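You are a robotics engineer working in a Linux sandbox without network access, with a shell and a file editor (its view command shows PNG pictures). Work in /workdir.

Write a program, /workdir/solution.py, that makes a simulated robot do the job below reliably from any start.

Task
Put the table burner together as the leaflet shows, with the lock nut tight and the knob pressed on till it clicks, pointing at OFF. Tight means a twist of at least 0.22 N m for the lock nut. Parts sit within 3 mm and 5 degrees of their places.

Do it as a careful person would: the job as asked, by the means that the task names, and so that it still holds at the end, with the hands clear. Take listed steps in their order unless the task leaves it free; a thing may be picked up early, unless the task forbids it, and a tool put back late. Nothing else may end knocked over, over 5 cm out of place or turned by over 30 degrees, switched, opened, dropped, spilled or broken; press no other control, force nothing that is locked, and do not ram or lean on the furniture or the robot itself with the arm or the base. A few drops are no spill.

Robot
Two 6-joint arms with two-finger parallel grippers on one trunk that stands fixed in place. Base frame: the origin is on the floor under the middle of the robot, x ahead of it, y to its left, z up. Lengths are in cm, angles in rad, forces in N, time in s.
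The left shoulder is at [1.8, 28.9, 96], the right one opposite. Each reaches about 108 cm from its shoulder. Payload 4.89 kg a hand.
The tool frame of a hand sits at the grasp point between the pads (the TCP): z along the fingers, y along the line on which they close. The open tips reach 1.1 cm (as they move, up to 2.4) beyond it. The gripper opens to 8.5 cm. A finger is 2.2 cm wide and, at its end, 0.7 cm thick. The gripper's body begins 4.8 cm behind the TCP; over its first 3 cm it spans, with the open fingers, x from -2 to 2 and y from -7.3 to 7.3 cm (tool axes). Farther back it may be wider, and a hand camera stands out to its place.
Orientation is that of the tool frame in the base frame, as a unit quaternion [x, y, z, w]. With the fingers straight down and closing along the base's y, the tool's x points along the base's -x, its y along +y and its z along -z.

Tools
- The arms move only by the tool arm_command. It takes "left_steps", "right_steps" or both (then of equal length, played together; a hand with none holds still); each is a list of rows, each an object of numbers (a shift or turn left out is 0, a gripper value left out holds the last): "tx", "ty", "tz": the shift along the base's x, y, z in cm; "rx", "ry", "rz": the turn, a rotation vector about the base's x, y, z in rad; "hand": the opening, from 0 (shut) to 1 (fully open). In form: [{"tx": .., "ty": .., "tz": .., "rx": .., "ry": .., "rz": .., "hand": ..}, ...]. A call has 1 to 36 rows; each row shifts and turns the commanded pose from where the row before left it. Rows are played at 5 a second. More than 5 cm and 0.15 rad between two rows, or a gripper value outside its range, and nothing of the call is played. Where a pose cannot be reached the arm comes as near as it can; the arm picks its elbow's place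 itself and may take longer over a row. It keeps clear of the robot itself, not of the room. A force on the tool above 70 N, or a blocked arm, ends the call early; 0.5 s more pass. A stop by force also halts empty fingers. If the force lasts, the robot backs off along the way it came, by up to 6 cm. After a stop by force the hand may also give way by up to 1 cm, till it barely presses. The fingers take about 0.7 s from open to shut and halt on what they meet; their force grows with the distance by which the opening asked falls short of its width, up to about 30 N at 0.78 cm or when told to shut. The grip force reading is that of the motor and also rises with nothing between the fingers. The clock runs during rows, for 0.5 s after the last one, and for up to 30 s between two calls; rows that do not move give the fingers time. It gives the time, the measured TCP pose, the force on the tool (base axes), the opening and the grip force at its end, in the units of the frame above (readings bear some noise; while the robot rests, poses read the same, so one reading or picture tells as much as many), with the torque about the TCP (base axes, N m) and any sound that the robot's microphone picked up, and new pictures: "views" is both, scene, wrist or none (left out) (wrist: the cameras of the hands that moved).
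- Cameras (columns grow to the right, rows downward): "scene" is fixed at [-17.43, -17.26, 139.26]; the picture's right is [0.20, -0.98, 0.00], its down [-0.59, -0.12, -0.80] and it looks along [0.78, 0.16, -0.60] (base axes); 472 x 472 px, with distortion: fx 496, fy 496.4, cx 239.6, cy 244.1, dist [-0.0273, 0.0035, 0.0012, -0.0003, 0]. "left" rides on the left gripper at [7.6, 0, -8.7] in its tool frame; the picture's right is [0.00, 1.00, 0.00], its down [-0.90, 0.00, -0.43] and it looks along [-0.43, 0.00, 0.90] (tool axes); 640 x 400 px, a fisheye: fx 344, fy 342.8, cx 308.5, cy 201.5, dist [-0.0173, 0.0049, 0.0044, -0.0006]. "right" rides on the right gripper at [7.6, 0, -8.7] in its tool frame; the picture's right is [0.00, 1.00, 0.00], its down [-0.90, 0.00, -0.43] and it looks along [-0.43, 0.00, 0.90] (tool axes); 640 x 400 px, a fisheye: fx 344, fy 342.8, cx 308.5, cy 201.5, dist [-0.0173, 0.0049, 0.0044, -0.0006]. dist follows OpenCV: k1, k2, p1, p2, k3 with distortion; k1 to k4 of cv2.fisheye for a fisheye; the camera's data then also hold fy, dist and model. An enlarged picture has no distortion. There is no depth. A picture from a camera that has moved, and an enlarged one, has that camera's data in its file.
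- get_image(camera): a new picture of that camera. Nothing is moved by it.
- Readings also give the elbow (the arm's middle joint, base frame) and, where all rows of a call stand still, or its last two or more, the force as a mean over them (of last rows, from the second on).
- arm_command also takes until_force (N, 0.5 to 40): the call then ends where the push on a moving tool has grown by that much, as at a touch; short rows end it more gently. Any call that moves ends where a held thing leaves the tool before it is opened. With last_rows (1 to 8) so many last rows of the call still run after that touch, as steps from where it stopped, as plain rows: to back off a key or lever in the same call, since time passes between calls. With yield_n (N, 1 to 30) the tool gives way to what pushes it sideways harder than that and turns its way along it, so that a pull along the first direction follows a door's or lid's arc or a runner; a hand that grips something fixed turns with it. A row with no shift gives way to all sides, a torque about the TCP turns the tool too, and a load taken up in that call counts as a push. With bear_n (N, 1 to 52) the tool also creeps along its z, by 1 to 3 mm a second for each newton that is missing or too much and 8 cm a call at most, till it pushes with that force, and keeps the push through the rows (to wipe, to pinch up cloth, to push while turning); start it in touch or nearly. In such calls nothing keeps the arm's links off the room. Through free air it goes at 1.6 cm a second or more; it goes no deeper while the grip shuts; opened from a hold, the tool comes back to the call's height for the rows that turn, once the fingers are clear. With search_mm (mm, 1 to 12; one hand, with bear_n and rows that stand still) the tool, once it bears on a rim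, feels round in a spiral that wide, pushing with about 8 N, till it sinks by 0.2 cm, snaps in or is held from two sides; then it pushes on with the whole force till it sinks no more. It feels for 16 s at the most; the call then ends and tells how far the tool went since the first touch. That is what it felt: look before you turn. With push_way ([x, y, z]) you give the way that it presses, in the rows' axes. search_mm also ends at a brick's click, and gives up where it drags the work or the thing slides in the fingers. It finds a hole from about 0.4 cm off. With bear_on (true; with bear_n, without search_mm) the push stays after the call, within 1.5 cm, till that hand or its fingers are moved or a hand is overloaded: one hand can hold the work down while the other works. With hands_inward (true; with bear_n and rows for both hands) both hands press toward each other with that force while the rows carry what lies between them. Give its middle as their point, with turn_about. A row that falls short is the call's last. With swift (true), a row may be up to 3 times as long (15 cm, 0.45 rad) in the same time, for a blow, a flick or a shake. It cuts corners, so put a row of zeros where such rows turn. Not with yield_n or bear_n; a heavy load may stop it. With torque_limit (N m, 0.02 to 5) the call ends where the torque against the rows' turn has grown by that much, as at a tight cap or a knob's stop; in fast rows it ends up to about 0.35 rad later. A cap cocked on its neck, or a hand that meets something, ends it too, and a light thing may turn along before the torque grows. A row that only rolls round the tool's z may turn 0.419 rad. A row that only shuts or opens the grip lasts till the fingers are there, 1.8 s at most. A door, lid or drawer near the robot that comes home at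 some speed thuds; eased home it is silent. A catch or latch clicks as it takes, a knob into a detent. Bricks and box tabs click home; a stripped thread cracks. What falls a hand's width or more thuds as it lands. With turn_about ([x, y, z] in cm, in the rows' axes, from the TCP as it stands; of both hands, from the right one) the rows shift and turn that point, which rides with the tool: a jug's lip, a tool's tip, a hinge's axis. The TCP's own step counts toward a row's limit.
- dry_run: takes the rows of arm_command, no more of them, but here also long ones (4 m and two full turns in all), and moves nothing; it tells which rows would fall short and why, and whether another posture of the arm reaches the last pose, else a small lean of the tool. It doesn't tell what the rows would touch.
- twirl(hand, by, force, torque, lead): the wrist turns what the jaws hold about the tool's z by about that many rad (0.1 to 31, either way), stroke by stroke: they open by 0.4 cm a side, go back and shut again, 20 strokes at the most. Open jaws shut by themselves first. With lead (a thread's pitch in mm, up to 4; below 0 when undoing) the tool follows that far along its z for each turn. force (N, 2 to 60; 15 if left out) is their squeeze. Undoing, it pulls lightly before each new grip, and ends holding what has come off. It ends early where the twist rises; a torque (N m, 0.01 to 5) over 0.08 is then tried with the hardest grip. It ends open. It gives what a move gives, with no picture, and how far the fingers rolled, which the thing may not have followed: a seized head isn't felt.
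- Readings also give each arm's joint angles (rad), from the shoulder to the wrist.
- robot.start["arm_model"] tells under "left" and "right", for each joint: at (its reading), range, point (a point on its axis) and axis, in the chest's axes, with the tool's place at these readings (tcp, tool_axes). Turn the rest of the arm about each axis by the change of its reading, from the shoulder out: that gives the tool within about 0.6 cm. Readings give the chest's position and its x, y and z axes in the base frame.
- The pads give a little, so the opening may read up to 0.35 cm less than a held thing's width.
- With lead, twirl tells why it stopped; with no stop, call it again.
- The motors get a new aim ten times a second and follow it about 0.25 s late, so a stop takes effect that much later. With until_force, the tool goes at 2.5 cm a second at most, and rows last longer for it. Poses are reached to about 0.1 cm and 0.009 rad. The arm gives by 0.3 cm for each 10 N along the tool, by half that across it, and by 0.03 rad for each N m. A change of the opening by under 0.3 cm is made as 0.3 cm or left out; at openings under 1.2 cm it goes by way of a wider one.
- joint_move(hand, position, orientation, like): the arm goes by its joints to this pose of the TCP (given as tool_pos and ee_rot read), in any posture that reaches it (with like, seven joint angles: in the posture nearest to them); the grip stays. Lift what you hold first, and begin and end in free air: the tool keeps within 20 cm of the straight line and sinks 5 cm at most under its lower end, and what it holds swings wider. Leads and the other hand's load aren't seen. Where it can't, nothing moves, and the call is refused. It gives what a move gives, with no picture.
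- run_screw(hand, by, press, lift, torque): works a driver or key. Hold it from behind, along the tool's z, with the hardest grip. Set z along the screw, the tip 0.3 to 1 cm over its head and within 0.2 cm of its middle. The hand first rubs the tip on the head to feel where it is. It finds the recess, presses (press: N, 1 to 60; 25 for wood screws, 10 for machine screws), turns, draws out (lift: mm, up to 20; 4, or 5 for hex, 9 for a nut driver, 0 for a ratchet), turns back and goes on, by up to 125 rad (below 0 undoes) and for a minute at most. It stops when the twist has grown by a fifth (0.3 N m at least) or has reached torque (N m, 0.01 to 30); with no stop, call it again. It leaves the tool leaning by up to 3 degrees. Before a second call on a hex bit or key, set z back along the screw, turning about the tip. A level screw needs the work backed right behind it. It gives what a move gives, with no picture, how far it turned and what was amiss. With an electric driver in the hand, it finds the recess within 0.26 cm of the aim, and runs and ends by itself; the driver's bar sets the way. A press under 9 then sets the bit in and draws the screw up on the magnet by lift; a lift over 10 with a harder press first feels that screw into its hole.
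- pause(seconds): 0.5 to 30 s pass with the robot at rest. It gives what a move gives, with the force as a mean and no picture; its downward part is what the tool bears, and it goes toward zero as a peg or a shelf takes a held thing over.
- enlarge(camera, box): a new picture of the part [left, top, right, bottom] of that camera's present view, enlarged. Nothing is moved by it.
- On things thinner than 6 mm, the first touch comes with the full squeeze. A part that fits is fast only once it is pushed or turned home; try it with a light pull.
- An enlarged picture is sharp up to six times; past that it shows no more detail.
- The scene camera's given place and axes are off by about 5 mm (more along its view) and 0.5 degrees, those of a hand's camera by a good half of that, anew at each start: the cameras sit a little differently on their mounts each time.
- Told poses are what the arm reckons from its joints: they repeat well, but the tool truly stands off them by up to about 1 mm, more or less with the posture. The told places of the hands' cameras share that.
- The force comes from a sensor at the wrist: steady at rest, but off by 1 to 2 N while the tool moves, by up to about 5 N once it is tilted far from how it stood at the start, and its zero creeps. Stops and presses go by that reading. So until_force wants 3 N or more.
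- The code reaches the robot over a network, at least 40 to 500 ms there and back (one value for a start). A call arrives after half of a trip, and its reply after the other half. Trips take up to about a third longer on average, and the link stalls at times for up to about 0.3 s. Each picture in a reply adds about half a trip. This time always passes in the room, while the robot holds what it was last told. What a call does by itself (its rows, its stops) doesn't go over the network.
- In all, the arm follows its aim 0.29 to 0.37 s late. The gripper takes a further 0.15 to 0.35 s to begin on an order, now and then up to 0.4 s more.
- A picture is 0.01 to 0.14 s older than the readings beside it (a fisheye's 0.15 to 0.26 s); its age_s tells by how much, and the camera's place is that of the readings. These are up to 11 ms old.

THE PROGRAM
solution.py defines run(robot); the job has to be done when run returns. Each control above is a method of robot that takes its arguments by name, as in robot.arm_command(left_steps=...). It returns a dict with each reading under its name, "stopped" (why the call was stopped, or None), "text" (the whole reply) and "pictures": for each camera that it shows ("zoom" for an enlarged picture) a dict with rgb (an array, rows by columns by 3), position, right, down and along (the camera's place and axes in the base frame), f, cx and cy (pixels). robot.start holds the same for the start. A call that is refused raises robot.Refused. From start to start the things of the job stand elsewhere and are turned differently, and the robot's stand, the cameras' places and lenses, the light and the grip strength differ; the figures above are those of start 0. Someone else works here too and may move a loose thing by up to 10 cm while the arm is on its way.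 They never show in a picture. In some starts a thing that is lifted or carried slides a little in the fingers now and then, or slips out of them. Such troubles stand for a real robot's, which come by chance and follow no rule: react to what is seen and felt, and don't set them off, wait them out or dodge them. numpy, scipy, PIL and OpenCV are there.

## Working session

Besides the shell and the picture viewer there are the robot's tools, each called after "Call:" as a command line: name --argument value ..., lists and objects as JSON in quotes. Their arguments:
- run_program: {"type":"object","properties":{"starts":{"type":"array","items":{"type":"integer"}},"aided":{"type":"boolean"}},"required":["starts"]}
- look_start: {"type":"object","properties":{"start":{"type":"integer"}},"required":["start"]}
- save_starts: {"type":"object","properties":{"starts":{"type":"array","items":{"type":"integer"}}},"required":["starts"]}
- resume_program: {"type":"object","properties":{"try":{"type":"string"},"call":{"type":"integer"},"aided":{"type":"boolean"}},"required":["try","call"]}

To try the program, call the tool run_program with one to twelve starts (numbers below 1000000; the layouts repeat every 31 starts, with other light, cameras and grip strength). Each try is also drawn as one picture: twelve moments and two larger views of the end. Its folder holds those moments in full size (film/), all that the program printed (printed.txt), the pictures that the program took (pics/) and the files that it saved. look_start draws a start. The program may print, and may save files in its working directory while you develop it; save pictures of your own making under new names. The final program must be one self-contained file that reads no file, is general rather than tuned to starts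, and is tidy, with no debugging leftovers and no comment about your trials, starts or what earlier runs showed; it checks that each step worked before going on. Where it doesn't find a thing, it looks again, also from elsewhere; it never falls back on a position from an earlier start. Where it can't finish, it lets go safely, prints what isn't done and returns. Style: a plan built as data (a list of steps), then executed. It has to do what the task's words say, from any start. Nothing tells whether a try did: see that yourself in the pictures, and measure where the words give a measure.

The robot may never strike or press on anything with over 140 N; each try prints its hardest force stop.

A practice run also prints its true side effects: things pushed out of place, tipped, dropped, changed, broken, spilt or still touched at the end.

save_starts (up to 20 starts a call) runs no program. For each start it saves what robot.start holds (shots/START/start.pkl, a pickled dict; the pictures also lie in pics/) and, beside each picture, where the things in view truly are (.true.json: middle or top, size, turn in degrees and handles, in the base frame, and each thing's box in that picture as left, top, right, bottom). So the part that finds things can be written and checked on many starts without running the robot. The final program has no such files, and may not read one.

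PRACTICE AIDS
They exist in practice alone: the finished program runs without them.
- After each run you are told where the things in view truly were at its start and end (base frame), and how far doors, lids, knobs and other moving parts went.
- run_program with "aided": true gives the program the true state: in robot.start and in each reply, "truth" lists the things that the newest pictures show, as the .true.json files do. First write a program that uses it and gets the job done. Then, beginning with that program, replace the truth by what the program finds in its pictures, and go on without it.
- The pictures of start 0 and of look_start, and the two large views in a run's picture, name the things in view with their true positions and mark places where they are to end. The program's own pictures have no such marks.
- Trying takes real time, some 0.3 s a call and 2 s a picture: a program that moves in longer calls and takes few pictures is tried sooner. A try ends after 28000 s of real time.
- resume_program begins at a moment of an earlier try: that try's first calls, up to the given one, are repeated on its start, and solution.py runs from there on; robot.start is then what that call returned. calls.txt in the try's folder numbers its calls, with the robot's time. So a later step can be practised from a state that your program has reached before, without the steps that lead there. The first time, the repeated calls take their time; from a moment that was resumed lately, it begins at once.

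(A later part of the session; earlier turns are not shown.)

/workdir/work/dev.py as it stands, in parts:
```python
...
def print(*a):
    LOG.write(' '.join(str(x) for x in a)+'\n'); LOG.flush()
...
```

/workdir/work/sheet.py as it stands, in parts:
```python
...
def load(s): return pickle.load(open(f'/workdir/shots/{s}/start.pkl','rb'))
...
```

```bash
cd /workdir; sed -n 1,125p src/b_vision.py; cat src/c_arm.py src/d_plan.py
```

```text
# ---------------------------------------------------------------------------------------------
# Seeing: shapes are laid over the edges and colours of a picture
# ---------------------------------------------------------------------------------------------

PITCH = 0.4
WORK_AREA = (15.0, -30.0), (99.0, 22.0)


def camera_pose(picture):
    pose = np.eye(4)
    axes = np.c_[picture["right"], picture["down"], picture["along"]]
    pose[:3, :3] = Rotation.from_matrix(axes).as_matrix()
    pose[:3, 3] = picture["position"]
    return pose


class Lens:
    def __init__(self, picture):
        self.focal = np.array([picture["f"], picture.get("fy", picture["f"])])
        self.centre = np.array([picture["cx"], picture["cy"]])
        self.fisheye = picture["dist"] if picture.get("model") == "fisheye" else None
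        self.size = np.array(picture["rgb"].shape[1::-1])

    def project(self, points):
        if self.fisheye is None:
            return points[..., :2] / np.maximum(points[..., 2:], 0.1) * self.focal + self.centre
        radius = np.hypot(points[..., 0], points[..., 1]) + 1e-9
        angle = np.arctan2(radius, points[..., 2])
        bent = angle * np.polyval(np.r_[self.fisheye[::-1], 1.0], angle ** 2)
        return points[..., :2] * (bent / radius)[..., None] * self.focal + self.centre


class View:
    """A picture of the hand camera, with the hand as it stood."""
    WAYS = 8

    def __init__(self, picture, mount, hand):
        self.lens, self.told, self.hand = Lens(picture), camera_pose(picture), hand
        self.camera = self.told @ mount
        self.image = cv2.GaussianBlur(picture["rgb"].astype(np.float32), (0, 0), 0.8)
        sample = self.image[::4, ::4].reshape(-1, 3)
        self.white = np.median(sample[sample[:, 2] >= np.percentile(sample[:, 2], 75)], axis=0)
        self.maps = {}

    def project(self, points):
        return self.lens.project(apply(inverse(self.camera), points))

    def scale(self, point):
        """Pixels to a cm at this point."""
        return self.lens.focal[0] / np.linalg.norm(point - place(self.camera))

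    def inside(self, pixels):
        return np.all((pixels > 3) & (pixels < self.lens.size - 4), axis=-1)

    def cells(self, pixels):
        cell = np.clip(np.round(pixels), 0, self.lens.size - 1).astype(int)
        return cell[..., 1], cell[..., 0]

    def sees(self, points, things):
        """Which of the points are in the picture and hidden neither by the things nor by the hand."""
        rays = place(self.camera) - points
        length = np.linalg.norm(rays, axis=1, keepdims=True)
        steps = np.r_[np.arange(0.08, 3, 0.08), np.arange(3, 14, 0.2)]
        near = points[:, None] + np.minimum(steps, length)[..., None] * (rays / length)[:, None]
        free = self.inside(self.project(points))
        for thing in things:
            free &= thing.distance(near).min(1) > -0.03
        far = place(self.camera) - np.minimum(np.arange(3, 18, 0.2), length)[..., None] * (rays / length)[:, None]
        return free & ~self.hand.shape.hides(apply(inverse(self.hand.pose), far)).any(1)

    def coloured(self, colour):
        """Where the picture has this colour, as judged against its white."""
        if colour not in self.maps:
            tone = np.log(self.image / self.white + 0.05)
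            warm, red = tone[..., 0] - tone[..., 2], tone[..., 0] - tone[..., 1]
            light = np.exp(tone[..., 1])
            self.maps[colour] = {
                "blue": lambda: warm < -0.4,
                "brass": lambda: ((warm > 0.45) & (red < 0.36 * warm) & (light > 0.25))
                | ((self.image[..., 1] > 238) & (light > 1.1)),
                "orange": lambda: (warm > 0.45) & (red > 0.36 * warm) & (red < 0.85 * warm),
                "wood": lambda: (warm > 0.25) & (warm < 0.95) & (red > 0.2 * warm) & (red < 0.6 * warm),
                "grey": lambda: (np.abs(warm + 0.08) < 0.25) & (light > 0.35),
                "black": lambda: (light < 0.68) & (np.abs(warm + 0.1) < 0.42),
            }[colour]()
        return self.maps[colour]

    def has_colour(self, colour, points):
        pixels = self.project(points)
        return self.coloured(colour)[self.cells(pixels)] & self.inside(pixels)

    def edge_maps(self, tolerance):
        """For each of WAYS directions, how strong an edge lies within about `tolerance` pixels."""
        if "edges" not in self.maps:
            dx, dy = (cv2.Sobel(self.image, cv2.CV_32F, *order) / 8 for order in ((1, 0), (0, 1)))
            cos, sin = (dx * dx - dy * dy).mean(2), (2 * dx * dy).mean(2)
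            size = np.hypot(cos, sin) ** 0.5 / (self.image.mean(2) + 25)
            normal = np.arctan2(sin, cos) / 2
            column, row = np.meshgrid(*(np.arange(n, dtype=np.float32) for n in self.lens.size))
            crest = np.ones(size.shape, bool)
            for side in (-1, 1):
                crest &= size >= cv2.remap(size, column + side * np.cos(normal), row + side * np.sin(normal),
                                           cv2.INTER_LINEAR)
            strength = edge_strength(size) * crest
            self.maps["edges"] = [strength * np.cos(normal - np.pi * way / self.WAYS) ** 16
                                  for way in range(self.WAYS)]
        reach = max(1, round(tolerance))
        if reach not in self.maps:
            disc = cv2.getStructuringElement(cv2.MORPH_ELLIPSE, (2 * reach + 1,) * 2)
            self.maps[reach] = np.array([cv2.GaussianBlur(cv2.dilate(way.astype(np.float32), disc), (0, 0), reach * 0.7)
                                         for way in self.maps["edges"]])
        return self.maps[reach]

    def edge_score(self, poses, edges, tolerance):
        """How well the edges fit the picture at each of the poses."""
        relative = inverse(self.camera) @ poses
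        pixels = self.lens.project(apply(relative, edges[:, :3]))
        ahead = self.lens.project(apply(relative, edges[:, :3] + 0.05 * edges[:, 3:])) - pixels
        way = np.round(np.arctan2(-ahead[..., 0], ahead[..., 1]) / np.pi * self.WAYS).astype(int) % self.WAYS
        return (self.edge_maps(tolerance)[(way,) + self.cells(pixels)] * self.inside(pixels)).mean(-1)

    def crossings(self, pixels, normals, reach):
        """Offsets and strengths of the edges met along each normal."""
        offsets = np.arange(-reach - 1, reach + 1.01, 0.5)
        profile = 0
# ---------------------------------------------------------------------------------------------
# Moving
# ---------------------------------------------------------------------------------------------

OPEN = 8.53
SHOULDER = np.array([6.0, -42.0, 96.0])
STRETCH = 80.3
PARKED = (35.0, 50.0, 125.0)


class Trouble(Exception):
    """An attempt went wrong; another one may mend it."""


class Failure(Exception):
    """The job can't be finished."""


def tool_pose(reading, side):
    pose = shift(*reading[side + "_tool_pos"])
    pose[:3, :3] = Rotation.from_quat(reading[side + "_ee_rot"]).as_matrix()
    return pose


def wrist(tool):
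    """The middles of the right arm's three wrist housings for this tool pose, from the hand inwards."""
    outer = place(tool) - 24.2 * tool[:3, 2]
    x, y = (outer - SHOULDER)[:2]
    pan = np.arctan2(y, x) - np.arcsin(min(1.0, 13.3 / np.hypot(x, y)))
    axis = np.array([-np.sin(pan), np.cos(pan), 0.0])
    link = np.cross(axis, tool[:3, 2])
    inner = outer + 10.0 * link / np.linalg.norm(link)
    return np.array([outer, inner, inner - 13.3 * axis])


def in_reach(tool):
    return 22.0 < np.linalg.norm(wrist(tool)[2] - SHOULDER) < STRETCH


def drawn_in(tool):
    """The tool pose, brought as much nearer to the robot as the arm's length requires."""
    while np.linalg.norm(wrist(tool)[2] - SHOULDER) > STRETCH:
        tool = shift(*0.005 * (SHOULDER - place(tool))[:2]) @ tool
    return tool


def outline(tool, width):
    """Points on the hand and on the undersides of the wrist."""
    underside = np.vstack([circle(r, z, 6)[:, :3] for r, z in [(2.5, -5.8), (5.5, -3.0)]])
    return np.vstack([apply(tool, Gripper(width).skin)] + [middle + underside for middle in wrist(tool)])


def rows_along(start, path, stride):
    """The rows that lead in straight lines through the poses of the path."""
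    rows = []
    for goal in path:
        way = np.r_[place(goal) - place(start), Rotation.from_matrix(goal[:3, :3] @ start[:3, :3].T).as_rotvec()]
        count = int(np.ceil(max(np.linalg.norm(way[:3]) / stride, np.linalg.norm(way[3:]) / 0.14, 1)))
        rows += [dict(zip(("tx", "ty", "tz", "rx", "ry", "rz"), map(float, way / count))) for _ in range(count)]
        start = goal
    return rows


def still(count):
    return [{"tz": 0.0} for _ in range(count)]


class Arm:
    """The right arm with its hand and camera."""

    def __init__(self, robot):
        self.robot, self.reading = robot, robot.start
        picture = robot.start["pictures"]["right"]
        self.lens = Lens(picture)
        self.eye = inverse(self.pose) @ camera_pose(picture)
        self.mount = np.eye(4)
        self.clicked = False

    @property
    def pose(self):
        return tool_pose(self.reading, "right")

    @property
    def width(self):
        return self.reading["right_width"]

    def play(self, rows, **options):
        """Plays the rows and tells why they were stopped, if they were."""
        for first in range(0, len(rows), 36):
            self.reading = self.robot.arm_command(right_steps=rows[first:first + 36], **options)
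            self.clicked |= any(sound in self.reading["text"].partition("heard:")[2] for sound in ("snap", "click"))
            if self.reading["stopped"]:
                return self.reading["stopped"]
        return None

    def move(self, *path, stride=4.5, width=None):
        """Goes through free air and comes to rest."""
        rows = rows_along(self.pose, path, stride) + still(2)
        if width is not None:
            rows[0]["hand"] = float(np.clip(width / OPEN, 0, 1))
        stopped = self.play(rows)
        if stopped:
            raise Trouble(f"a move was {stopped}")

    def feel(self, goal, force=5.0, stride=0.3):
        """Goes gently towards the goal and tells whether it touched something on the way."""
        return self.play(rows_along(self.pose, [goal], stride) + still(1), until_force=force) is not None

    def grip(self, width):
        self.play([{"hand": float(np.clip(width / OPEN, 0, 1))}] + still(1))

    def twirl(self, **options):
        self.reading = self.robot.twirl(hand="right", **options)
        return self.reading["text"]

    def look(self, points=None):
        """A view of all that the camera sees, or one enlarged around these points."""
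        box = None
        if points is not None:
            pixels = self.lens.project(apply(inverse(self.pose @ self.eye @ self.mount), points))
            low, high = np.maximum(pixels.min(0) - 12, 0), np.minimum(pixels.max(0) + 12, self.lens.size)
            if min(high - low) > 20 and max(high - low) < 340:
                box = [int(value) for value in (*low, *high)]
        if box:
            picture = self.robot.enlarge(camera="right", box=box)["pictures"]["zoom"]
        else:
            picture = self.robot.get_image(camera="right")["pictures"]["right"]
        return View(picture, self.mount, Thing(Gripper(self.width), self.pose))

    def aimed_at(self, point, distance, angle=0.0, pitch=0.0):
        """The tool pose that has the point in the middle of the picture, or as near that as can be."""
        pose = turn("z", angle) @ turn("y", -pitch) @ DOWN
        return drawn_in(shift(*(point - apply(pose @ self.eye, (0, 0, distance)))) @ pose)

    def park_other(self):
        """Takes the left hand up and out of the way."""
        start = tool_pose(self.reading, "left")
        rows = rows_along(start, [raised(start, PARKED[2] - 5), moved_to(start, PARKED)], 4.5)
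        self.reading = self.robot.arm_command(left_steps=rows[:36])
        if self.reading["stopped"]:
            raise Trouble(f"the left arm was {self.reading['stopped']}")


# ---------------------------------------------------------------------------------------------
# The plan
# ---------------------------------------------------------------------------------------------

@dataclass(frozen=True, eq=False)
class Grip:
    """A way to hold a part: the tool's pose on it and the part's width there.

    `fits` tells whether the part can be put on so, `cost` how much less this grip is liked than the best,
    and `spare` how much wider the fingers are as they come down.
    """
    tool: np.ndarray
    width: float
    fits: bool = True
    cost: float = 0.0
    spare: float = 1.4

    @property
    def opening(self):
        return min(self.width + self.spare, OPEN)


def pinch(at, width, pitch, past):
    """The tool pose that closes along the y axis of `at`, leans about it and has the fingertips `past` its origin."""
    return at @ turn("y", -pitch) @ DOWN @ shift(z=past - fingertip(width))


def fetching_grips(shape, at, width, band):
    """Grips of all kinds on a `band` of the part's surface, with which it can be fetched and laid down anew."""
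    grips = []
    for pitch, overlap, aside, spare in product(range(-150, 151, 15), (1.2, 0.8, 0.5), (0, -0.7, 0.7), (1.4, 0.6)):
        tool = pinch(at, width, pitch, overlap - band / 2 * abs(np.cos(np.radians(pitch)))) @ shift(aside)
        hand = apply(tool, Gripper(width + spare).skin)
        drawbacks = [drawback for lie, drawback in shape.lies
                     if lean(lie @ tool @ DOWN) < 46 and apply(lie, hand)[:, 2].min() > 0.05]
        if drawbacks and shape.distance(hand).min() > 0.1:
            cost = 32 + min(drawbacks) - 5 * overlap + 3 * abs(aside) - 4 * spare + width / 3
            grips.append(Grip(tool, width, False, cost, spare))
    return grips


def round_grips(part, width, tips, band, aside=0.0, angles=range(0, 360, 15)):
    """Grips across a round part or, `aside` from its axis, on its wall, with the fingertips `tips` above its foot.

    `band` is the span of heights at which it has this width.
    """
    grips = []
    for y in sorted({aside, -aside}):
        plain = Grip(pinch(shift(0, y, tips), width, 0, 0), width)
        kinds = [plain, replace(plain, cost=5.0, spare=0.5)]
        kinds += fetching_grips(SHAPES[part], shift(0, y, np.mean(band)), width, np.ptp(band))
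        for angle in range(0, 360, 15):
            about = turn("z", angle)
            for grip in kinds:
                if grip.fits and angle not in angles:
                    grip = replace(grip, fits=False, cost=grip.cost + 19)
                grips.append(replace(grip, tool=about @ grip.tool))
    return sorted(grips, key=lambda grip: grip.cost)


def support_grips():
    """Grips on the corner of a standing support, on the leg of one that lies flat, and to fetch it."""
    grips = []
    for pitch in range(-34, 27, 4):
        height = 4.75 + 1.2 * np.cos(np.radians(pitch)) + 1.1 * abs(np.sin(np.radians(pitch)))
        grips.append(Grip(pinch(shift(0.4, 0, height), 1.21, pitch, 1.2), 1.21, cost=5.0 * (pitch < 14)))
    spots = [(shift(x, 0, z), 1.21, 0.0) for x, z in [(0.1, 6.4), (3.6, 6.75), (0.0, 3.5)]]
    for side in (1, -1):
        face = turn("x", -90 * side)
        leg = face @ turn("z", -90 * side)
        grips.append(Grip(pinch(shift(0, 0.86 * side, 3.47) @ leg, 2.0, -55, 0.8), 2.0))
        spots += [(shift(z=3.5) @ leg, 2.0, 1.2), (shift(z=1.2) @ leg, 2.0, 1.2), (shift(3.6, 0, 6.75) @ face, 1.4, 1.2),
                  (shift(0.4, 0, 3.7) @ face, 7.4, 1.2), (shift(2.4, 0, 6.7) @ leg, 6.8, 1.2)]
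    for (at, width, band), angle in product(spots, (0, 180)):
        grips += fetching_grips(SUPPORT, at @ turn("z", angle), width, band)
    return sorted(grips, key=lambda grip: grip.cost)


@dataclass(frozen=True, eq=False)
class Step:
    """A part, its seat on the body and its grips.

    `depth` is the way from its first touch to the seat, `short` how far above the seat it may be let go,
    `play` how much the fingers can open there, and `finish` how it is made fast.
    """
    part: str
    seat: np.ndarray
    grips: list
    depth: float
    short: float = 0.3
    play: float = 1.0
    finish: str = ""

    @property
    def shape(self):
        return SHAPES[self.part]


def round_step(part, seat, hold, **details):
    return Step(part, seat, round_grips(part, **hold), **details)


SUPPORT_GRIPS = support_grips()
PLAN = [
    round_step("drip dish", shift(z=0.0), dict(width=0.3, tips=0.55, band=(0.6, 1.4), aside=8.15), depth=3.6),
    round_step("burner base", shift(z=0.8), dict(width=0.55, tips=0.7, band=(0.5, 2.0), aside=5.13), depth=2.8),
    round_step("lock nut", shift(z=1.3), dict(width=3.17, tips=0.35, band=(0.1, 1.1)),
               depth=2.3, short=1.15, finish="screw"),
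    round_step("small flame crown", shift(z=2.5), dict(width=3.81, tips=0.8, band=(0.4, 2.0)), depth=1.1),
    round_step("small enamel disc", shift(z=3.88), dict(width=4.2, tips=0.6, band=(0.6, 1.3)), depth=0.62),
    round_step("large flame crown", shift(z=2.1), dict(width=2.11, tips=1.1, band=(0.7, 2.1), aside=4.5),
               depth=0.7, play=0.2),
    round_step("enamel ring", shift(z=3.6), dict(width=2.88, tips=0.8, band=(0.6, 1.3), aside=4.25),
               depth=0.6, short=0.5, play=0.2),
    round_step("gas knob", Body.SPINDLE @ shift(z=0.22),
               dict(width=3.23, tips=0.9, band=(0.6, 2.1), angles=(0, 90, 270)), depth=1.2, short=0.6, finish="click"),
] + [Step("pan support", socket @ shift(0.06), SUPPORT_GRIPS, depth=1.8, short=0.6) for socket in Body.SOCKETS]
```

```bash
cd /workdir; cat src/e_bench.py
```

```text
# ---------------------------------------------------------------------------------------------
# Knowing what is where
# ---------------------------------------------------------------------------------------------

TABLE_GUESS = 74.0
LOOKOUTS = [shift(x, y, z) @ turn("z", angle) @ DOWN for x, y, z, angle in [
    (52, -6, 104, 0), (30, -7, 103, 0), (72, -6, 101, 0), (70, -20, 102, 25), (42, -18, 102, 60), (62, 4, 104, -50)]]
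CALIBRATION = [(0, 25), (100, 5), (50, -15), (-50, -15), (-100, 5)]
GOOD = 0.62


def around(thing, margin):
    """Points that take in the thing with a margin."""
    points = apply(thing.pose, thing.shape.edges[::3, :3])
    return np.vstack([points + step for step in np.vstack([np.eye(3), -np.eye(3)]) * margin])


class Bench:
    """The body, the parts on it, around it and in the hand, and the ways to look for them."""

    def __init__(self, arm):
        self.arm = arm
        self.body = None
        self.done = []
        self.loose = []
        self.hold = None
        self.earlier = None

    @property
    def table(self):
        return self.body.pose[2, 3] - Body.HEIGHT if self.body else TABLE_GUESS

    def seated(self, step):
        return Thing(step.shape, self.body.pose @ step.seat)

    def held(self):
        return replace(self.hold, pose=self.arm.pose @ self.hold.pose)

    def things(self):
        return [self.body, *map(self.seated, self.done), *self.loose] if self.body else []

    def known(self, shape):
        return [thing for thing in self.loose if thing.shape is shape]

    def room(self, points, extra=()):
        """How far each point stays from all known things and the extra ones, up to 4 cm."""
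        distances = [thing.distance(points) for thing in [*self.things(), *extra]]
        return np.min(distances + [np.full(points.shape[:-1], 4.0)], axis=0)

    def clear(self, tool, width, margin, over=()):
        """The tool pose, raised just as far as it takes for the hand and its load to be clear of everything."""
        lowest = self.table + (2.5 if self.hold else 5.0)
        for _ in range(40):
            points = outline(tool, width)
            if self.hold:
                points = np.vstack([points, apply(tool, self.hold.skin())])
            missing = max(margin - self.room(points, over).min(), lowest - points[:, 2].min())
            if missing < 0:
                break
            tool = drawn_in(shift(z=max(missing, 0.3)) @ tool)
        return tool

    def travel(self, goal, width=None, margin=2.5, over=()):
        """Goes to the goal, at each point of the way only as high as it takes to pass over everything."""
        start, stride = self.arm.pose, 2.5 if self.hold else 4.5
        count = int(max(apart(start, goal) / stride, abs(yaw(goal) - yaw(start)) / 7.5)) + 2
        way = [drawn_in(between(start, goal, share)) for share in np.linspace(0, 1, count)]
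        opening = max(self.arm.width, width or 0.0)
        rises = maximum_filter([self.clear(pose, opening, margin, over)[2, 3] - pose[2, 3] for pose in way], 3)
        heights = rises + [pose[2, 3] for pose in way]
        heights = np.minimum(np.maximum.accumulate(heights), np.maximum.accumulate(heights[::-1])[::-1])
        path = [drawn_in(raised(pose, height)) for pose, height in zip(way, heights)]
        self.arm.move(*path, goal, stride=stride * 1.08, width=None if self.hold else width)

    def vantage(self, point, distance, angle=0.0, pitch=0.0):
        """A pose from which to look at the point, keeping the hand away from the leaflet's side."""
        pose = self.arm.aimed_at(point, distance, angle, pitch)
        return shift(y=min(0.0, self.body.pose[1, 3] + 12 - pose[1, 3])) @ pose

    def examine(self, thing, spread, frame=None):
        """The thing as an enlarged picture shows it near its supposed pose."""
        view = self.arm.look(around(thing, 1.0 + spread[0]))
        seen = track([view], thing, spread, self.things(), frame)
        return marked(view, seen) if thing.shape is KNOB and lean(seen.pose) < 40 else seen

    # --- the body ---

    def before_body(self):
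        """The things that can hide the body."""
        return [*map(self.seated, self.done), *([self.held()] if self.hold else [])]

    def find_body(self):
        for lookout in LOOKOUTS:
            self.travel(lookout, OPEN)
            view = self.arm.look()
            poses = standing(BODY, self.table + Body.HEIGHT, view, range(-30, 31, 5))
            for guess in search([view], BODY, poses, (0.5, 0.5, 0 if self.body else 0.4, 0, 0, 4), self.before_body()):
                if guess.match > 0.35:
                    return guess, view
        raise Failure("the burner body is not to be seen")

    def calibrate(self):
        """Finds the body and, from several views of it, how the camera sits on the hand."""
        guess, view = self.find_body()
        views = [view]
        for angle, pitch in CALIBRATION:
            self.arm.move(self.arm.aimed_at(place(guess.pose), 28, angle, pitch))
            views.append(self.arm.look(around(guess, 0.5)))
        body, change = calibrate(views, guess)
        if body.match < GOOD:
            raise Trouble("the views of the burner body do not agree")
        self.body, self.arm.mount = body, self.arm.mount @ change

    def body_stays(self):
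        """Tells whether the body is seen where it was; if not, finds out where it is now."""
        seen = track([self.arm.look()], self.body, (0.2, 0.2, 0, 0, 0, 0.7), self.before_body())
        in_sight = seen.match > GOOD
        if not in_sight:
            guess, _ = self.find_body()
            turned = turn("z", heading(guess.pose) - heading(self.body.pose)) @ self.body.pose
            guess = replace(guess, pose=moved_to(turned, place(guess.pose)))
            seen = track([self.arm.look(around(guess, 1.0))], guess, (0.5, 0.5, 0, 0, 0, 2), self.before_body())
        change = inverse(self.body.pose) @ seen.pose
        if seen.match > GOOD and (apart(change, np.eye(4)) > 0.15 or abs(heading(change)) > 0.4):
            self.body = seen
            return False
        return in_sight

    # --- the loose things ---

    def spot_standing(self, shape, view):
        """The thing, if the view shows it standing on the table; glare may have taken the colour from a part."""
        if shape.symmetric:
            spread, headings, least_colour = (0.5, 0.5, 0.1, 0, 0, 0), [0], 0.0
        else:
            spread, headings, least_colour = (0.5, 0.5, 0.1, 0, 0, 4), range(-45, 46, 5), 0.3
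        poses = standing(shape, self.table, view, headings)
        guesses = search([view], shape, poses, spread, self.things(), 8, least_colour)
        free = [guess for guess in guesses if self.room(apply(guess.pose, shape.core)).min() > 0]
        for guess in [guess for guess in free if guess.match > 0.4][:7]:
            seen = self.examine(guess, spread)
            if seen.match > GOOD + 0.05:
                return seen
        return None

    def spot_fallen(self, shape, centre, change):
        """Sightings of a part that lies in any way near the centre, where the picture has changed, from two sides."""
        reach, spread = 3.0 + shape.radius / 2, np.array([0.6, 0.6, 0.6, 8, 8, 0 if shape.symmetric else 8])
        region = centre + circle(min(reach + shape.radius, 10.5), 1.0)[:, :3]
        views, others = [], self.things()
        for angle in (-25, 55):
            self.travel(self.vantage(centre, 28, angle), OPEN)
            views.append(self.arm.look(region))
        poses = fallen(shape, others, self.table, centre, reach)
        guesses = search(views, shape, poses, spread, others, 12, 0.4, change.at)
        sightings = [track(views, guess, 0.6 * spread, others) for guess in guesses[:5]]
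        note("fallen", [(s.middle().round(1).tolist(), round(lean(s.pose)), round(s.match, 2), self.may_lie(s),
                         [round(colour_share(view, s, others), 1) for view in views]) for s in sightings])
        return [seen for seen in sightings if seen.match > GOOD - 0.05 and self.may_lie(seen)
                and max(colour_share(view, seen, others) for view in views) > 0.5]

    def may_lie(self, thing):
        """Whether the thing is neither sunk into something nor afloat."""
        points = thing.skin()
        return abs(min(self.room(points).min(), points[:, 2].min() - self.table)) < 0.6

    def take_stock(self):
        """Finds the parts that are still to be put on, from as many lookouts as it takes."""
        self.loose = []
        wanted = [step.shape for step in PLAN if step not in self.done and step.shape is not SUPPORT] + [BLOCK]
        for lookout in LOOKOUTS[1:] + LOOKOUTS[:1]:
            missing = [shape for shape in wanted if not self.known(shape)]
            if missing:
                self.travel(lookout, OPEN)
                view = self.arm.look()
                for shape in sorted(missing, key=lambda shape: -shape.radius):
                    self.loose += filter(None, [self.spot_standing(shape, view)])
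        for block in self.known(BLOCK):
            self.travel(self.vantage(block.middle(), 30, 0, 10), OPEN)
            view = self.arm.look(around(block, 6.0))
            block.pose = track([view], block, (0.2, 2.0, 0.05, 0, 0, 1)).pose
            for slot in Block.SLOTS:
                seen = track([view], Thing(SUPPORT, block.pose @ slot), (0.2, 0.2, 0.1, 1, 1, 1.5), [block])
                if seen.match > 0.5 and colour_share(view, seen, [block]) > 0.6:
                    self.loose.append(seen)

    def overview(self, step):
        """A view of the whole way from the step's part to its seat."""
        ends = [thing.middle() for thing in (self.seated(step), *self.known(step.shape)[:1])]
        self.travel(self.vantage(np.mean(ends, axis=0), 42, 0, -12), OPEN)
        return self.arm.look()

    def look_near(self, step, point):
        """Looks for a round part that stands on the table, either way up, around the point where it was last."""
        if point is None:
            return None
        self.travel(self.vantage(np.r_[point[:2], self.table + 3], 33), OPEN)
        seen = self.spot_standing(step.shape, self.arm.look())
        if seen and not seen.shape.reversible:
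            over = self.examine(seen.turned_over(), (0.3, 0.3, 0.1, 0, 0, 0))
            note("flip", seen.match, over.match)
            return over if over.match > seen.match + 0.04 else seen
        return seen

    def look_for_changes(self, step, point):
        """Looks for the part wherever the overview differs from the one taken before the step, and at the point."""
        self.travel(self.earlier.hand.pose, OPEN)
        change, sightings = Change(self.earlier, self.arm.look()), []
        ground = relief(self.things(), self.table, place(self.body.pose), 110)
        centres = list(islice(change.places(ground, step.shape), 4))
        if point is not None:
            centres.append(relief(self.things(), self.table, point, 0)[0, 0])
        for centre in centres:
            note("change at", centre)
            sightings += self.spot_fallen(step.shape, centre, change)
            if any(seen.match > GOOD + 0.08 for seen in sightings):
                break
        seen = max(sightings, key=lambda seen: seen.match, default=None)
        return seen.turned_over() if seen and step.shape.reversible and lean(seen.pose) > 90 else seen

    def look_everywhere(self, step, _point):
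        """Takes stock anew, and gives the step's part if none of its kind is missing."""
        self.travel(LOOKOUTS[0], OPEN)
        self.body_stays()
        self.take_stock()
        wanted = sum(other.shape is step.shape and other not in self.done for other in PLAN)
        return self.known(step.shape)[0] if len(self.known(step.shape)) >= wanted else None
```

```bash
cd /workdir; cat src/f_job.py; cat work/debug.py
```

```text
# ---------------------------------------------------------------------------------------------
# Doing it
# ---------------------------------------------------------------------------------------------

ATTEMPTS = 12
NUT_TORQUE = 0.33
KNOB_PUSH = 26.0
LEAFLET_SIDE = 24.0
TRUNK_SIDE = 16.0


class Job(Bench):
    def __init__(self, robot):
        super().__init__(Arm(robot))
        self.troubles = (Trouble, robot.Refused)
        self.places = []
        self.grip = None
        self.last_seen = None
        self.shunned = []
        self.misses = 0
        self.doubtful = False
        self.tightened = False

    def prepare(self):
        for _ in range(3):
            try:
                self.arm.park_other()
                self.arm.move(LOOKOUTS[0], width=OPEN)
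                self.calibrate()
                self.take_stock()
                self.places = [place(thing.pose) for thing in self.loose if thing.shape.symmetric
                               and thing.shape.radius > 5]
                return
            except self.troubles as trouble:
                print(f"Looking around: {trouble}")
                self.back_off()
        raise Failure("the work could not be surveyed")

    # --- taking a part ---

    def effort(self, tool, opening):
        """How awkward it is to have the hand at this pose; infinite where it can't be there."""
        tilt, beyond_the_edge = lean(tool @ DOWN), tool[1, 2] > 0.6
        if tilt > (58 if beyond_the_edge else 48) or not -140 < yaw(tool) < 170 or not in_reach(shift(z=3) @ tool):
            return np.inf
        points = outline(tool, opening)
        if points[:, 2].min() < self.table:
            return np.inf
        room = self.room(np.vstack([points - back * tool[:3, 2] for back in (0, 1.5, 4)])).min()
        if room < -0.15:
            return np.inf
        cramped = 8 * max(0.0, 0.7 - room) + 50 * (room < 0.08)
        middle = self.body.pose[1, 3]
        astray = abs(tool[1, 3] - middle) / 10 + 2 * max(0.0, points[:, 1].max() - middle - LEAFLET_SIDE)
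        astray += 4 * max(0.0, TRUNK_SIDE - wrist(tool)[:, 0].min())
        tried = sum(np.linalg.norm(untwist(inverse(other) @ tool)[3:]) < 25 for other in self.shunned)
        return tilt / 10 + abs(yaw(tool)) / 60 + cramped + astray + 5 * tried

    def best_grip(self, pose, grips):
        """The grip that takes the least effort on a part at this pose, out of grips sorted by their cost."""
        best, least = None, np.inf
        for grip in grips:
            if grip.cost >= least:
                break
            effort = grip.cost + self.effort(pose @ grip.tool, grip.opening)
            if effort < least:
                best, least = grip, effort
        return best, least

    def close_in(self, tool):
        """Brings the open fingers down around a part."""
        self.arm.move(tool @ shift(z=-2.0))
        if self.arm.feel(tool, stride=0.5) and np.linalg.norm(place(tool) - place(self.arm.pose)) > 0.3:
            self.shunned.append(tool)
            raise Trouble("the fingers met something on their way down")

    def pick(self, step, thing):
        flat, spin = thing.laid_flat(self.table), 0 if step.shape.symmetric else 3
        if np.abs(flat.skin() - thing.skin()).max() < 0.6:
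            thing, spread = flat, (0.6, 0.6, 0.03, 0, 0, spin)
        else:
            spread = (0.4, 0.4, 0.2, 2, 2, spin)
        for _ in range(3):
            grip, effort = self.best_grip(thing.pose, step.grips)
            note("grip", effort, grip and (grip.fits, grip.cost, grip.spare, lean(thing.pose @ grip.tool @ DOWN)))
            if not grip:
                raise Trouble("it lies where the hand can't take it")
            self.travel(drawn_in(thing.pose @ grip.tool @ shift(z=-4.5)), grip.opening, over=[thing])
            before, thing = thing, self.examine(thing, spread, shift(*thing.middle()))
            if thing.match < GOOD - 0.1:
                raise Trouble("it is not where it was")
            if np.abs(untwist(inverse(before.pose) @ thing.pose) / (1, 1, 1, 15, 15, 15)).max() < 1:
                break
        self.close_in(thing.pose @ grip.tool)
        self.arm.grip(0.0)
        if not max(0.5 * grip.width, grip.width - 0.45) < self.arm.width < grip.width + 0.5:
            self.arm.grip(grip.opening)
            self.shunned.append(self.arm.pose)
            raise Trouble("the fingers did not close on it as they should")
        self.grip, self.hold = grip, replace(thing, pose=inverse(self.arm.pose) @ thing.pose)
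        self.shunned, self.misses = [], 0
        self.lift()

    def lift(self):
        """Lifts the part a little, and puts it back if it has slid towards the fingertips."""
        start, tip = self.arm.pose, (0, 0, fingertip(self.grip.width))
        nip = apply(inverse(self.hold.pose), tip)
        self.arm.move(shift(z=3.0) @ start, stride=0.6)
        self.measure_hold()
        slide = (apply(self.hold.pose, nip) - tip)[2]
        note("slide", slide, self.hold.match)
        if self.grip.fits and (slide > 0.5 or self.hold.match < 0.45):
            self.arm.feel(start, force=4.0)
            self.let_go(self.grip.spare)
            raise Trouble("it does not sit well in the fingers")

    def lost_hold(self):
        if self.hold and self.arm.width < 0.5 * self.grip.width:
            self.last_seen, self.hold = self.held().middle(), None
        return not self.hold

    def check_hold(self):
        if self.lost_hold():
            raise Trouble("it has slipped out of the fingers")

    def measure_hold(self):
        """Sees how the part sits in the fingers, allowing for a slide only where the picture calls for it."""
        self.check_hold()
        tool, held = self.arm.pose, self.held()
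        pads = moved_to(turn("z", yaw(tool)), apply(tool, (0, 0, fingertip(self.grip.width) - 0.8)))
        view, best, merit = self.arm.look(around(held, 1.0)), held, 0.0
        for spread, doubt in [((0.04, 0.08, 0.04, 0.5, 0.4, 0.5), 0.0), ((0.15, 0.08, 0.3, 3, 3, 1), 0.03),
                              ((0.5, 0.15, 0.7, 12, 12, 2), 0.08)]:
            if merit < 0.9 - 2 * doubt:
                fit = track([view], held, spread, self.things(), pads)
                if fit.match - doubt > merit:
                    best, merit = fit, fit.match - doubt
        if held.shape is KNOB and self.grip.fits:
            best = max(marked(view, best), best, key=lambda thing: thing.match)
        self.hold = Thing(held.shape, inverse(tool) @ (best if merit > 0.45 else held).pose, merit)

    def let_go(self, play):
        self.arm.grip(self.grip.width + play)
        thing, self.hold = self.held(), None
        self.last_seen = thing.middle()
        self.arm.move(drawn_in(self.arm.pose @ shift(z=-4)), stride=1.0)
        return thing

    def set_down(self, step):
        """Lays the held part on a free place of the table, so that it can be taken better from there."""
        shape, tool, options = step.shape, inverse(self.hold.pose), []
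        spin = turn("z", -yaw(tool) * shape.symmetric)
        for (lie, drawback), spot, angle in product(shape.lies, self.places, range(0, 360, 20)):
            thing = Thing(shape, shift(*spot[:2], self.table) @ turn("z", angle) @ lie @ spin)
            effort = self.effort(thing.pose @ tool, self.grip.opening)
            if np.isfinite(effort) and self.room(thing.skin()).min() > 1.0:
                options.append((effort + drawback, thing))
        options.sort(key=lambda option: option[0])
        for grips, count in ([grip for grip in step.grips if grip.fits], None), (step.grips, 24):
            totals = [(effort + self.best_grip(shift(1.0) @ option.pose, grips)[1], option)
                      for effort, option in options[:count]]
            least, thing = min(totals, key=lambda total: total[0], default=(np.inf, None))
            if least < 45:
                break
        if not np.isfinite(least):
            raise Trouble("there is no place to set it down")
        note("set down", thing.middle(), lean(thing.pose), lean(thing.pose @ tool @ DOWN), yaw(thing.pose @ tool))
        self.travel(drawn_in(shift(z=3.0) @ thing.pose @ tool), margin=1.5)
        self.check_hold()
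        self.arm.feel(shift(z=-1.0) @ thing.pose @ tool, force=4.0)
        self.check_hold()
        self.let_go(self.grip.spare)
        self.loose.insert(0, thing)

    # --- putting it on ---

    def tool_for(self, pose):
        """The tool pose that brings the held part to this pose, turned as suits the hand if the part is round."""
        goal = pose @ inverse(self.hold.pose)
        if self.hold.shape.symmetric and self.hold.shape is not KNOB:
            goal = pose @ turn("z", -yaw(goal)) @ inverse(self.hold.pose)
        return goal

    def over_seat(self, step, height):
        """The tool pose that has the held part this high over its seat."""
        seat = self.seated(step).pose
        if step.play < 0.5:
            outward = place(self.tool_for(seat))[:2] - place(seat)[:2]
            seat = shift(*0.06 * outward / np.linalg.norm(outward)) @ seat
        return self.tool_for(shift(z=height) @ seat)

    def gap(self, step):
        return self.held().pose[2, 3] - self.seated(step).pose[2, 3]

    def insert(self, step):
        margin = 1.0 + apart(self.held().pose, self.arm.pose) / 5 * step.shape.symmetric
        for last in (False, False, True):
            self.travel(self.clear(self.over_seat(step, step.depth + margin), self.arm.width, margin), margin=margin)
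            self.check_hold()
            if last or self.body_stays():
                break
        self.measure_hold()
        if self.arm.feel(self.over_seat(step, step.depth + 0.8), stride=0.5):
            self.check_hold()
            raise Trouble("it met something on its way down")
        self.arm.play(still(2))
        self.measure_hold()
        if not self.arm.feel(self.over_seat(step, step.depth + 0.3)):
            self.arm.feel(self.over_seat(step, -0.3))
        self.check_hold()
        note("gap", self.gap(step))
        if step.short < self.gap(step) < step.depth + 0.4:
            self.arm.play(still(2), bear_n=10, search_mm=4, push_way=[0, 0, -1])
            self.check_hold()
            note("gap after search", self.gap(step))
        if self.gap(step) > step.short:
            self.misses += 1
            raise Trouble("it does not go into its place")
        if step.finish == "click":
            self.arm.feel(shift(z=-1.3) @ self.arm.pose, force=KNOB_PUSH, stride=0.15)
            note("pressed", self.arm.clicked, yaw(self.arm.pose), self.examine(self.seated(step), (0.15, 0.15, 0.15, 1, 1, 0)).match)
        return self.let_go(step.play)

    def screw(self, step, nut):
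        """Runs the nut down its thread until the wrist feels the torque."""
        grip = step.grips[0]
        tool = shift(*self.seated(step).pose[:2, 3], nut.pose[2, 3]) @ grip.tool
        self.travel(tool @ shift(z=-4), grip.opening, margin=1.0)
        self.close_in(tool)
        if self.tightened:
            self.arm.twirl(by=-7, lead=-1.5)
        self.tightened = any("torque asked" in self.arm.twirl(by=31, lead=1.5, torque=NUT_TORQUE) for _ in range(5))
        self.arm.move(shift(z=4) @ self.arm.pose, stride=1.0)
        if not self.tightened:
            raise Trouble("it does not come tight")

    def click(self, step, _knob):
        """Presses the knob home with the shut fingers, then turns it to OFF if it points elsewhere."""
        seat, grip = self.seated(step), step.grips[0]
        if not self.arm.clicked:
            top = seat.pose @ shift(z=KNOB.height + fingertip(0.0)) @ DOWN
            self.travel(top @ shift(z=-3.0), 0.0, margin=0.5)
            self.arm.move(top @ shift(z=-0.9))
            self.arm.feel(top @ shift(z=1.6), force=KNOB_PUSH, stride=0.15)
            self.arm.move(top @ shift(z=-3.0), stride=1.0)
            if not self.arm.clicked:
                raise Trouble("it does not click")
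        self.travel(seat.pose @ grip.tool @ shift(z=-4.5), grip.opening, margin=1.0)
        knob = self.examine(seat, (0.15, 0.15, 0.15, 1, 1, 0))
        error = heading(inverse(seat.pose) @ knob.pose)
        if knob.match > GOOD and abs(error) > 2.5:
            start = error - 90 * round(error / 180)
            self.arm.move(seat.pose @ turn("z", start) @ grip.tool @ shift(z=-4.5))
            self.close_in(seat.pose @ turn("z", start) @ grip.tool)
            self.arm.grip(0.0)
            goal = varied(self.arm.pose, seat.pose, (0, 0, 0, 0, 0, -error))
            self.arm.play(rows_along(self.arm.pose, [goal], 1.0) + still(2), torque_limit=0.4)
            self.arm.grip(grip.opening)
            self.arm.move(shift(z=4) @ self.arm.pose, stride=1.0)

    # --- checking it ---

    def offset(self, step, thing):
        """How far the thing is off its seat, as shares of what is allowed: level, in height, in tilt and in turn."""
        gap = inverse(self.seated(step).pose) @ thing.pose
        spin = 0.0 if step.shape.symmetric and step.shape is not KNOB else abs(heading(gap)) / 4.0
        tilt = lean(gap) / (2.0 if step.shape.symmetric and step.shape.radius > 5 else 4.8)
        return apart(gap, np.eye(4)) / 0.27, max(gap[2, 3], -0.5 * gap[2, 3]) / 0.27, tilt, spin

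    def in_place(self, step, thing):
        return thing.match > GOOD and max(self.offset(step, thing)) < 1

    def inspect(self, step):
        """The part as it is seen at its seat: from one side or, if it seems amiss from there, from another."""
        seat, sightings = self.seated(step), []
        if step.shape.symmetric:
            guess, spread, angles = seat, (0.2, 0.2, 0.3, 2, 2, 0), (0, 60)
        else:
            guess, spread = replace(seat, pose=seat.pose @ turn("y", 2.5)), (0.1, 0.1, 0.3, 1.5, 1.5, 2)
            angles = heading(seat.pose) - np.sign(heading(seat.pose)) * np.array([0, 30])
        for angle in angles:
            self.travel(self.arm.aimed_at(seat.middle(), 24, angle, 12 * (not step.shape.symmetric)), OPEN, margin=1.0)
            sightings.append(self.examine(guess, spread))
            note("confirm", step.part, untwist(inverse(seat.pose) @ sightings[-1].pose), sightings[-1].match)
            if self.in_place(step, sightings[-1]):
                return sightings[-1]
        return max(sightings, key=lambda thing: thing.match)

    # --- the steps as a whole ---

    def locate(self, step):
        """Where the step's part is now."""
        thing = None
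        if not self.doubtful and self.known(step.shape):
            thing = self.known(step.shape)[0]
        elif self.last_seen is not None and np.linalg.norm((self.last_seen - self.seated(step).middle())[:2]) < 2.0:
            thing = self.inspect(step)
            thing = thing if thing.match > GOOD else None
        if step.shape.symmetric:
            ways = self.look_near, self.look_for_changes, self.look_everywhere
        else:
            ways = self.look_everywhere, self.look_for_changes
        for way in ways:
            thing = thing or way(step, self.last_seen)
        if not thing:
            raise Failure(f"the {step.part} is not to be seen")
        self.loose = [other for other in self.loose if other is not thing]
        self.last_seen, self.doubtful = thing.middle(), False
        return thing

    def attempt(self, step):
        """Takes the step on from wherever the part is; returns whether it is done."""
        if self.lost_hold():
            thing = self.locate(step)
            level, _, tilt, _ = self.offset(step, thing)
            sits = level < 1.5 and tilt < 1.5 and thing.pose[2, 3] - self.seated(step).pose[2, 3] < step.short + 0.2
            if not (sits if step.finish else self.in_place(step, thing)):
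                self.pick(step, thing)
        else:
            self.measure_hold()
        if self.hold:
            if not self.grip.fits or self.hold.match < 0.45 or self.misses > 1:
                self.set_down(step)
                return False
            thing = self.insert(step)
        if step.finish:
            getattr(self, step.finish)(step, thing)
        if not self.in_place(step, self.inspect(step)):
            raise Trouble("it is not seen in its place")
        return True

    def carry_out(self, step):
        self.last_seen, self.shunned, self.doubtful, self.arm.clicked = None, [], False, False
        self.earlier = None
        for _ in range(ATTEMPTS):
            try:
                self.earlier = self.earlier or self.overview(step)
                if self.attempt(step):
                    self.done.append(step)
                    return
            except self.troubles as trouble:
                print(f"The {step.part}: {trouble}")
                self.doubtful = True
                self.back_off()
        raise Failure(f"the {step.part} could not be put on")

    def back_off(self):
        way = self.arm.pose @ shift(z=-3) if self.lost_hold() else shift(z=3) @ self.arm.pose
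        self.arm.play(rows_along(self.arm.pose, [drawn_in(way)], 1.0) + still(1))

    def wind_up(self):
        """Puts down what the hand may still hold and takes the hand away from the work."""
        for _ in range(3):
            try:
                if not self.lost_hold():
                    self.set_down(PLAN[len(self.done)])
                self.travel(LOOKOUTS[0], OPEN)
                return
            except self.troubles as trouble:
                print(f"Clearing the hand: {trouble}")
                self.back_off()


def run(robot):
    job = Job(robot)
    try:
        job.prepare()
        for step in PLAN[len(job.done):]:
            job.carry_out(step)
    except Failure as failure:
        print(f"Stopped, as {failure}. Not done: {', '.join(step.part for step in PLAN if step not in job.done)}.")
    job.wind_up()


# ======================= development layer =======================
import pickle as _pk, time as _time, traceback as _tb, os as _os
np.set_printoptions(precision=2, suppress=True, linewidth=200)
_LOG = open("log.txt", "a"); _S = dict(n=0, t=0.0, pic=0, truth={}, recs=[])
_os.makedirs("dbg", exist_ok=True)
def note(*a):
    _LOG.write("[%d %.0fs] " % (_S["n"], _S["t"]) + " ".join(("%.2f" % x) if isinstance(x, float) else str(x) for x in a) + "\n"); _LOG.flush()
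def _brief(text):
    return " | ".join(l for l in text.split("\n") if not l.startswith(("left", "right_", "right joints", "chest", "time_s")))[:600]
def _name(shape):
    return next((k for k, v in SHAPES.items() if v is shape), "?")
class _Robot:
    def __init__(s, r): s.r = r; s.start = r.start; s.Refused = r.Refused
    def __getattr__(s, name):
        f = getattr(s.r, name)
        def call(**k):
            _S["n"] += 1
            r = f(**k); _S["t"] = r.get("time_s", _S["t"]) or _S["t"]
            for t in r.get("truth") or []: _S["truth"][t["name"] + (str(round(t["centre"][1])) if t["name"] == "pan support" else "")] = t
            _S["last_truth"] = r.get("truth")
            if name in ("get_image", "enlarge"): return r
            rows = k.get("right_steps", []); o = {a: b for a, b in k.items() if "steps" not in a}
            hand = [round(x["hand"] * 8.53, 2) for x in rows if "hand" in x]
            note("   ", name, len(rows), o or "", hand or "", r.get("right_tool_pos"), "F", r.get("right_ft_force"), "M", r.get("right_wrist_torque"), "w", r.get("right_width"), r.get("right_gripper_force"), _brief(r["text"]))
            return r
        return call
def _pack(t): return (_name(t.shape), t.pose, t.match)
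def _draw(view, things, others, label):
    im = (255 * (view.image[..., ::-1] / 255) ** .7).astype(np.uint8).copy()
    for t, c in things:
        for u in view.project(apply(t.pose, visible_edges(view, t, others)[:, :3])):
            cv2.circle(im, tuple(map(int, np.round(u))), 1, c, -1)
    cv2.imwrite("dbg/%03d_%s.jpg" % (_S["n"], label.replace(" ", "_")), im, [cv2.IMWRITE_JPEG_QUALITY, 88])
_vinit = View.__init__
def _vi(self, picture, mount, hand):
    _vinit(self, picture, mount, hand); self.n = _S["n"]
    _pk.dump(dict(picture={k: v for k, v in picture.items() if k != "rgb"}, png=cv2.imencode(".jpg", picture["rgb"], [cv2.IMWRITE_JPEG_QUALITY, 97])[1], mount=mount, width=hand.shape.half * 2, tool=hand.pose, truth=_S.get("last_truth")), open("dbg/view%03d.pkl" % self.n, "wb"))
View.__init__ = _vi
_track = track
def track(views, thing, spread, others=(), frame=None):
    if len(views) > 1: return _track(views, thing, spread, others, frame)
    view = views[0]; t0 = _time.process_time(); r = _track(views, thing, spread, others, frame); n = _name(thing.shape)
    tr = [t for t in (_S.get("last_truth") or []) if t["name"].endswith(n)]
    tr = min(tr, key=lambda t: np.linalg.norm(t["centre"] - r.middle())) if tr else None
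    note("track", n, "at", place(r.pose), "lean %.1f head %.1f" % (lean(r.pose), heading(r.pose)), "change", untwist(inverse(thing.pose) @ r.pose), "match", r.match, "colour", colour_share(view, r, others), "%.1fs" % (_time.process_time() - t0),
         ("TRUE", tr["centre"], tr["foot_top_z"], tr["yaw"], tr["tilt"]) if tr else "")
    _draw(view, [(r, (0, 255, 0))], others, n)
    _S["recs"].append((view.n, _pack(thing), np.array(spread), [_pack(o) for o in others], _pack(r), frame)); _pk.dump(_S["recs"], open("dbg/tracks.pkl", "wb"))
    return r
_search = search
def search(view, shape, *a, **k):
    t0 = _time.process_time(); r = _search(view, shape, *a, **k); note("search", _name(shape), [(t.middle().round(1).tolist(), round(lean(t.pose)), round(float(t.match), 2)) for t in r[:5]], "%.1fs" % (_time.process_time() - t0)); return r
_cal = calibrate
def calibrate(views, body):
    b, m = _cal(views, body); note("calibrate", untwist(b.pose), b.match, untwist(m)); return b, m
_tinit = Trouble.__init__
def _ti(self, *a):
    _tinit(self, *a); note("TROUBLE", *a)
Trouble.__init__ = _ti
_carry = Job.carry_out
def _co(self, step):
    i = PLAN.index(step); note("==== STEP", i, step.part)
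    _pk.dump(dict(i=i, call=_S["n"], body=_pack(self.body), mount=self.arm.mount, eye=self.arm.eye, lens=self.arm.lens.__dict__, loose=[_pack(v) for v in self.loose], places=self.places), open("dbg/state%02d.pkl" % i, "wb"))
    try:
        return _carry(self, step)
    except Failure as f:
        note("FAILED", f, [(k, v["centre"], v["tilt"]) for k, v in _S["truth"].items() if k.startswith(step.part)][-3:])
        if not (_DROP and i >= 7): raise
        self.back_off(); self.hold = None; self.done.append(step)
Job.carry_out = _co
_RESUME = None
_DROP = None
_insert, _move = Job.insert, Arm.move
def _ins(self, step):
    i = PLAN.index(step); rnd = _S.setdefault("rnd", np.random.default_rng(int(abs(self.body.pose[0, 3]) * 1e4)))
    if _DROP and i in _DROP["steps"] and _S.setdefault("drops", []).count(i) < _DROP.get("times", 1):
        _S["drops"].append(i)
        if rnd.random() < (_DROP["p"] if i < 8 else _DROP.get("ps", _DROP["p"])): _S["drop"] = rnd.uniform(*_DROP.get("span", (0.1, 1.0)))
    return _insert(self, step)
def _mv(self, *path, stride=4.5, width=None):
    if "drop" not in _S: return _move(self, *path, stride=stride, width=width)
    rows = rows_along(self.pose, path, stride) + still(4); share = _S.pop("drop")
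    run = np.cumsum([np.hypot(r.get("tx", 0), r.get("ty", 0)) for r in rows]); k = int(np.searchsorted(run, share * run[-1]))
    rows = rows[:k + 3]; rows[max(0, k - 1)]["hand"] = float((self.width + 0.6) / OPEN)
    self.play(rows); self.grip(0.0); note("DROP at share", share, place(self.pose), "w", self.width)
    raise Trouble("dropped for a test")
Job.insert, Arm.move = _ins, _mv
_lfc = Bench.look_for_changes
def _lf(self, step, point):
    _pk.dump(dict(n=_S["n"], earlier=self.earlier.n, part=step.part, things=[_pack(t) for t in self.things()], table=self.table), open("dbg/lost%03d.pkl" % _S["n"], "wb"))
    return _lfc(self, step, point)
Bench.look_for_changes = _lf
_loc = Job.locate
def _lc(self, step):
    t = _loc(self, step); tr = [x for x in (_S.get("last_truth") or []) if x["name"] == step.part]
    tr = min(tr, key=lambda x: np.linalg.norm(x["centre"] - t.middle())) if tr else None
    if _S.get("drops") and _S["drops"][-1] == PLAN.index(step): note("FOUND", t.middle(), "lean %.0f" % lean(t.pose), t.match, ("TRUE", tr["centre"], tr["tilt"]) if tr else "")
    return t
Job.locate = _lc
def _resume(robot):
    import base64; st = _pk.loads(base64.b64decode(_RESUME)); un = lambda p: Thing(SHAPES[p[0]], p[1], p[2])
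    def ainit(self, robot):
        self.robot, self.reading, self.mount, self.eye = robot, robot.arm_command(right_steps=still(1)), st["mount"], st["eye"]
        self.clicked = False; self.lens = Lens.__new__(Lens); self.lens.__dict__.update(st["lens"])
    Arm.__init__ = ainit; _S["n"] = st["call"]
    def prep(self):
        self.body = un(st["body"]); self.loose = [un(v) for v in st["loose"]]; self.places = st["places"]; self.done = list(PLAN[:st["i"]])
    Job.prepare = prep
_run = run
def run(robot):
    if _RESUME: _resume(robot)
    try:
        _run(_Robot(robot)); note("END")
    except Exception:
        note(_tb.format_exc()); print(_tb.format_exc()[-600:])
_MID = None
_carry2 = Job.carry_out
def _co2(self, step):
    global _MID
    if not _MID: return _carry2(self, step)
    import base64; d, point = _pk.loads(base64.b64decode(_MID)); _MID = None
    p = dict(d["picture"]); p["rgb"] = cv2.imdecode(d["png"], 1); view = View(p, d["mount"], Thing(Gripper(d["width"]), d["tool"]))
    first = self.known(step.shape)[0]; self.loose = [t for t in self.loose if t is not first]; _S.setdefault("drops", []).append(PLAN.index(step))
    def ov(step):
        del self.overview; self.doubtful, self.last_seen = True, np.array(point); return view
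    self.overview = ov
    return _carry2(self, step)
Job.carry_out = _co2
_ONLY = None
_carry3 = Job.carry_out
def _co3(self, step):
    if _ONLY is None or PLAN.index(step) in _ONLY: return _carry3(self, step)
Job.carry_out = _co3
```

```bash
cd /workdir; ls runs | tail -40; ls shots | head -60; ls shots/30 shots/30/pics 2>/dev/null; ls -d runs/*_30* runs/*/*30* 2>/dev/null | head
```

```text
016_start28
016_start29
016_start30
018_start12
018_start25
018_start3
018_start8
019_start1
019_start20
019_start5
019_start9
020_start1
020_start20
020_start5
020_start9
021_start10
021_start13
021_start17
021_start2
021_start22
021_start7
022_start10
022_start17
022_start2
022_start26
022_start4
022_start7
023_start17
024_start7
025_start26
026_start1
026_start11
026_start15
026_start18
026_start22
026_start24
026_start29
026_start3
026_start5
026_start9
0
1
10
11
12
123
13
14
15
16
17
18
19
2
20
21
22
23
24
25
26
27
28
29
3
30
31
4
43
45
5
56
58
6
61
7
76
8
89
9
92
shots/30:
pics
start.pkl

shots/30/pics:
000_left.json
000_left.png
000_left.true.json
000_right.json
000_right.png
000_right.true.json
000_scene.json
000_scene.png
000_scene.true.json
```

```bash
cd /workdir; ls runs/016_start30 runs/016_start30/film; cat runs/016_start30/printed.txt | head -30; python3 -c "
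import json
for t in json.load(open('shots/30/pics/000_scene.true.json')): print(t)
"
```

```text
runs/016_start30:
calls.txt
dbg
film
film.png
log.txt
pics
printed.txt
solution.py

runs/016_start30/film:
00_0s.png
01_26s.png
02_56s.png
03_79s.png
04_107s.png
05_142s.png
06_169s.png
07_220s.png
08_274s.png
09_502s.png
10_624s.png
11_746s.png
The drip dish: a move was stopped in row 5 (right hand): the held thing left the tool; the commanded pose is now the measured one
Stopped, as the large flame crown is not to be seen. Not done: large flame crown, enamel ring, gas knob, pan support, pan support, pan support, pan support.
time_s
things
```

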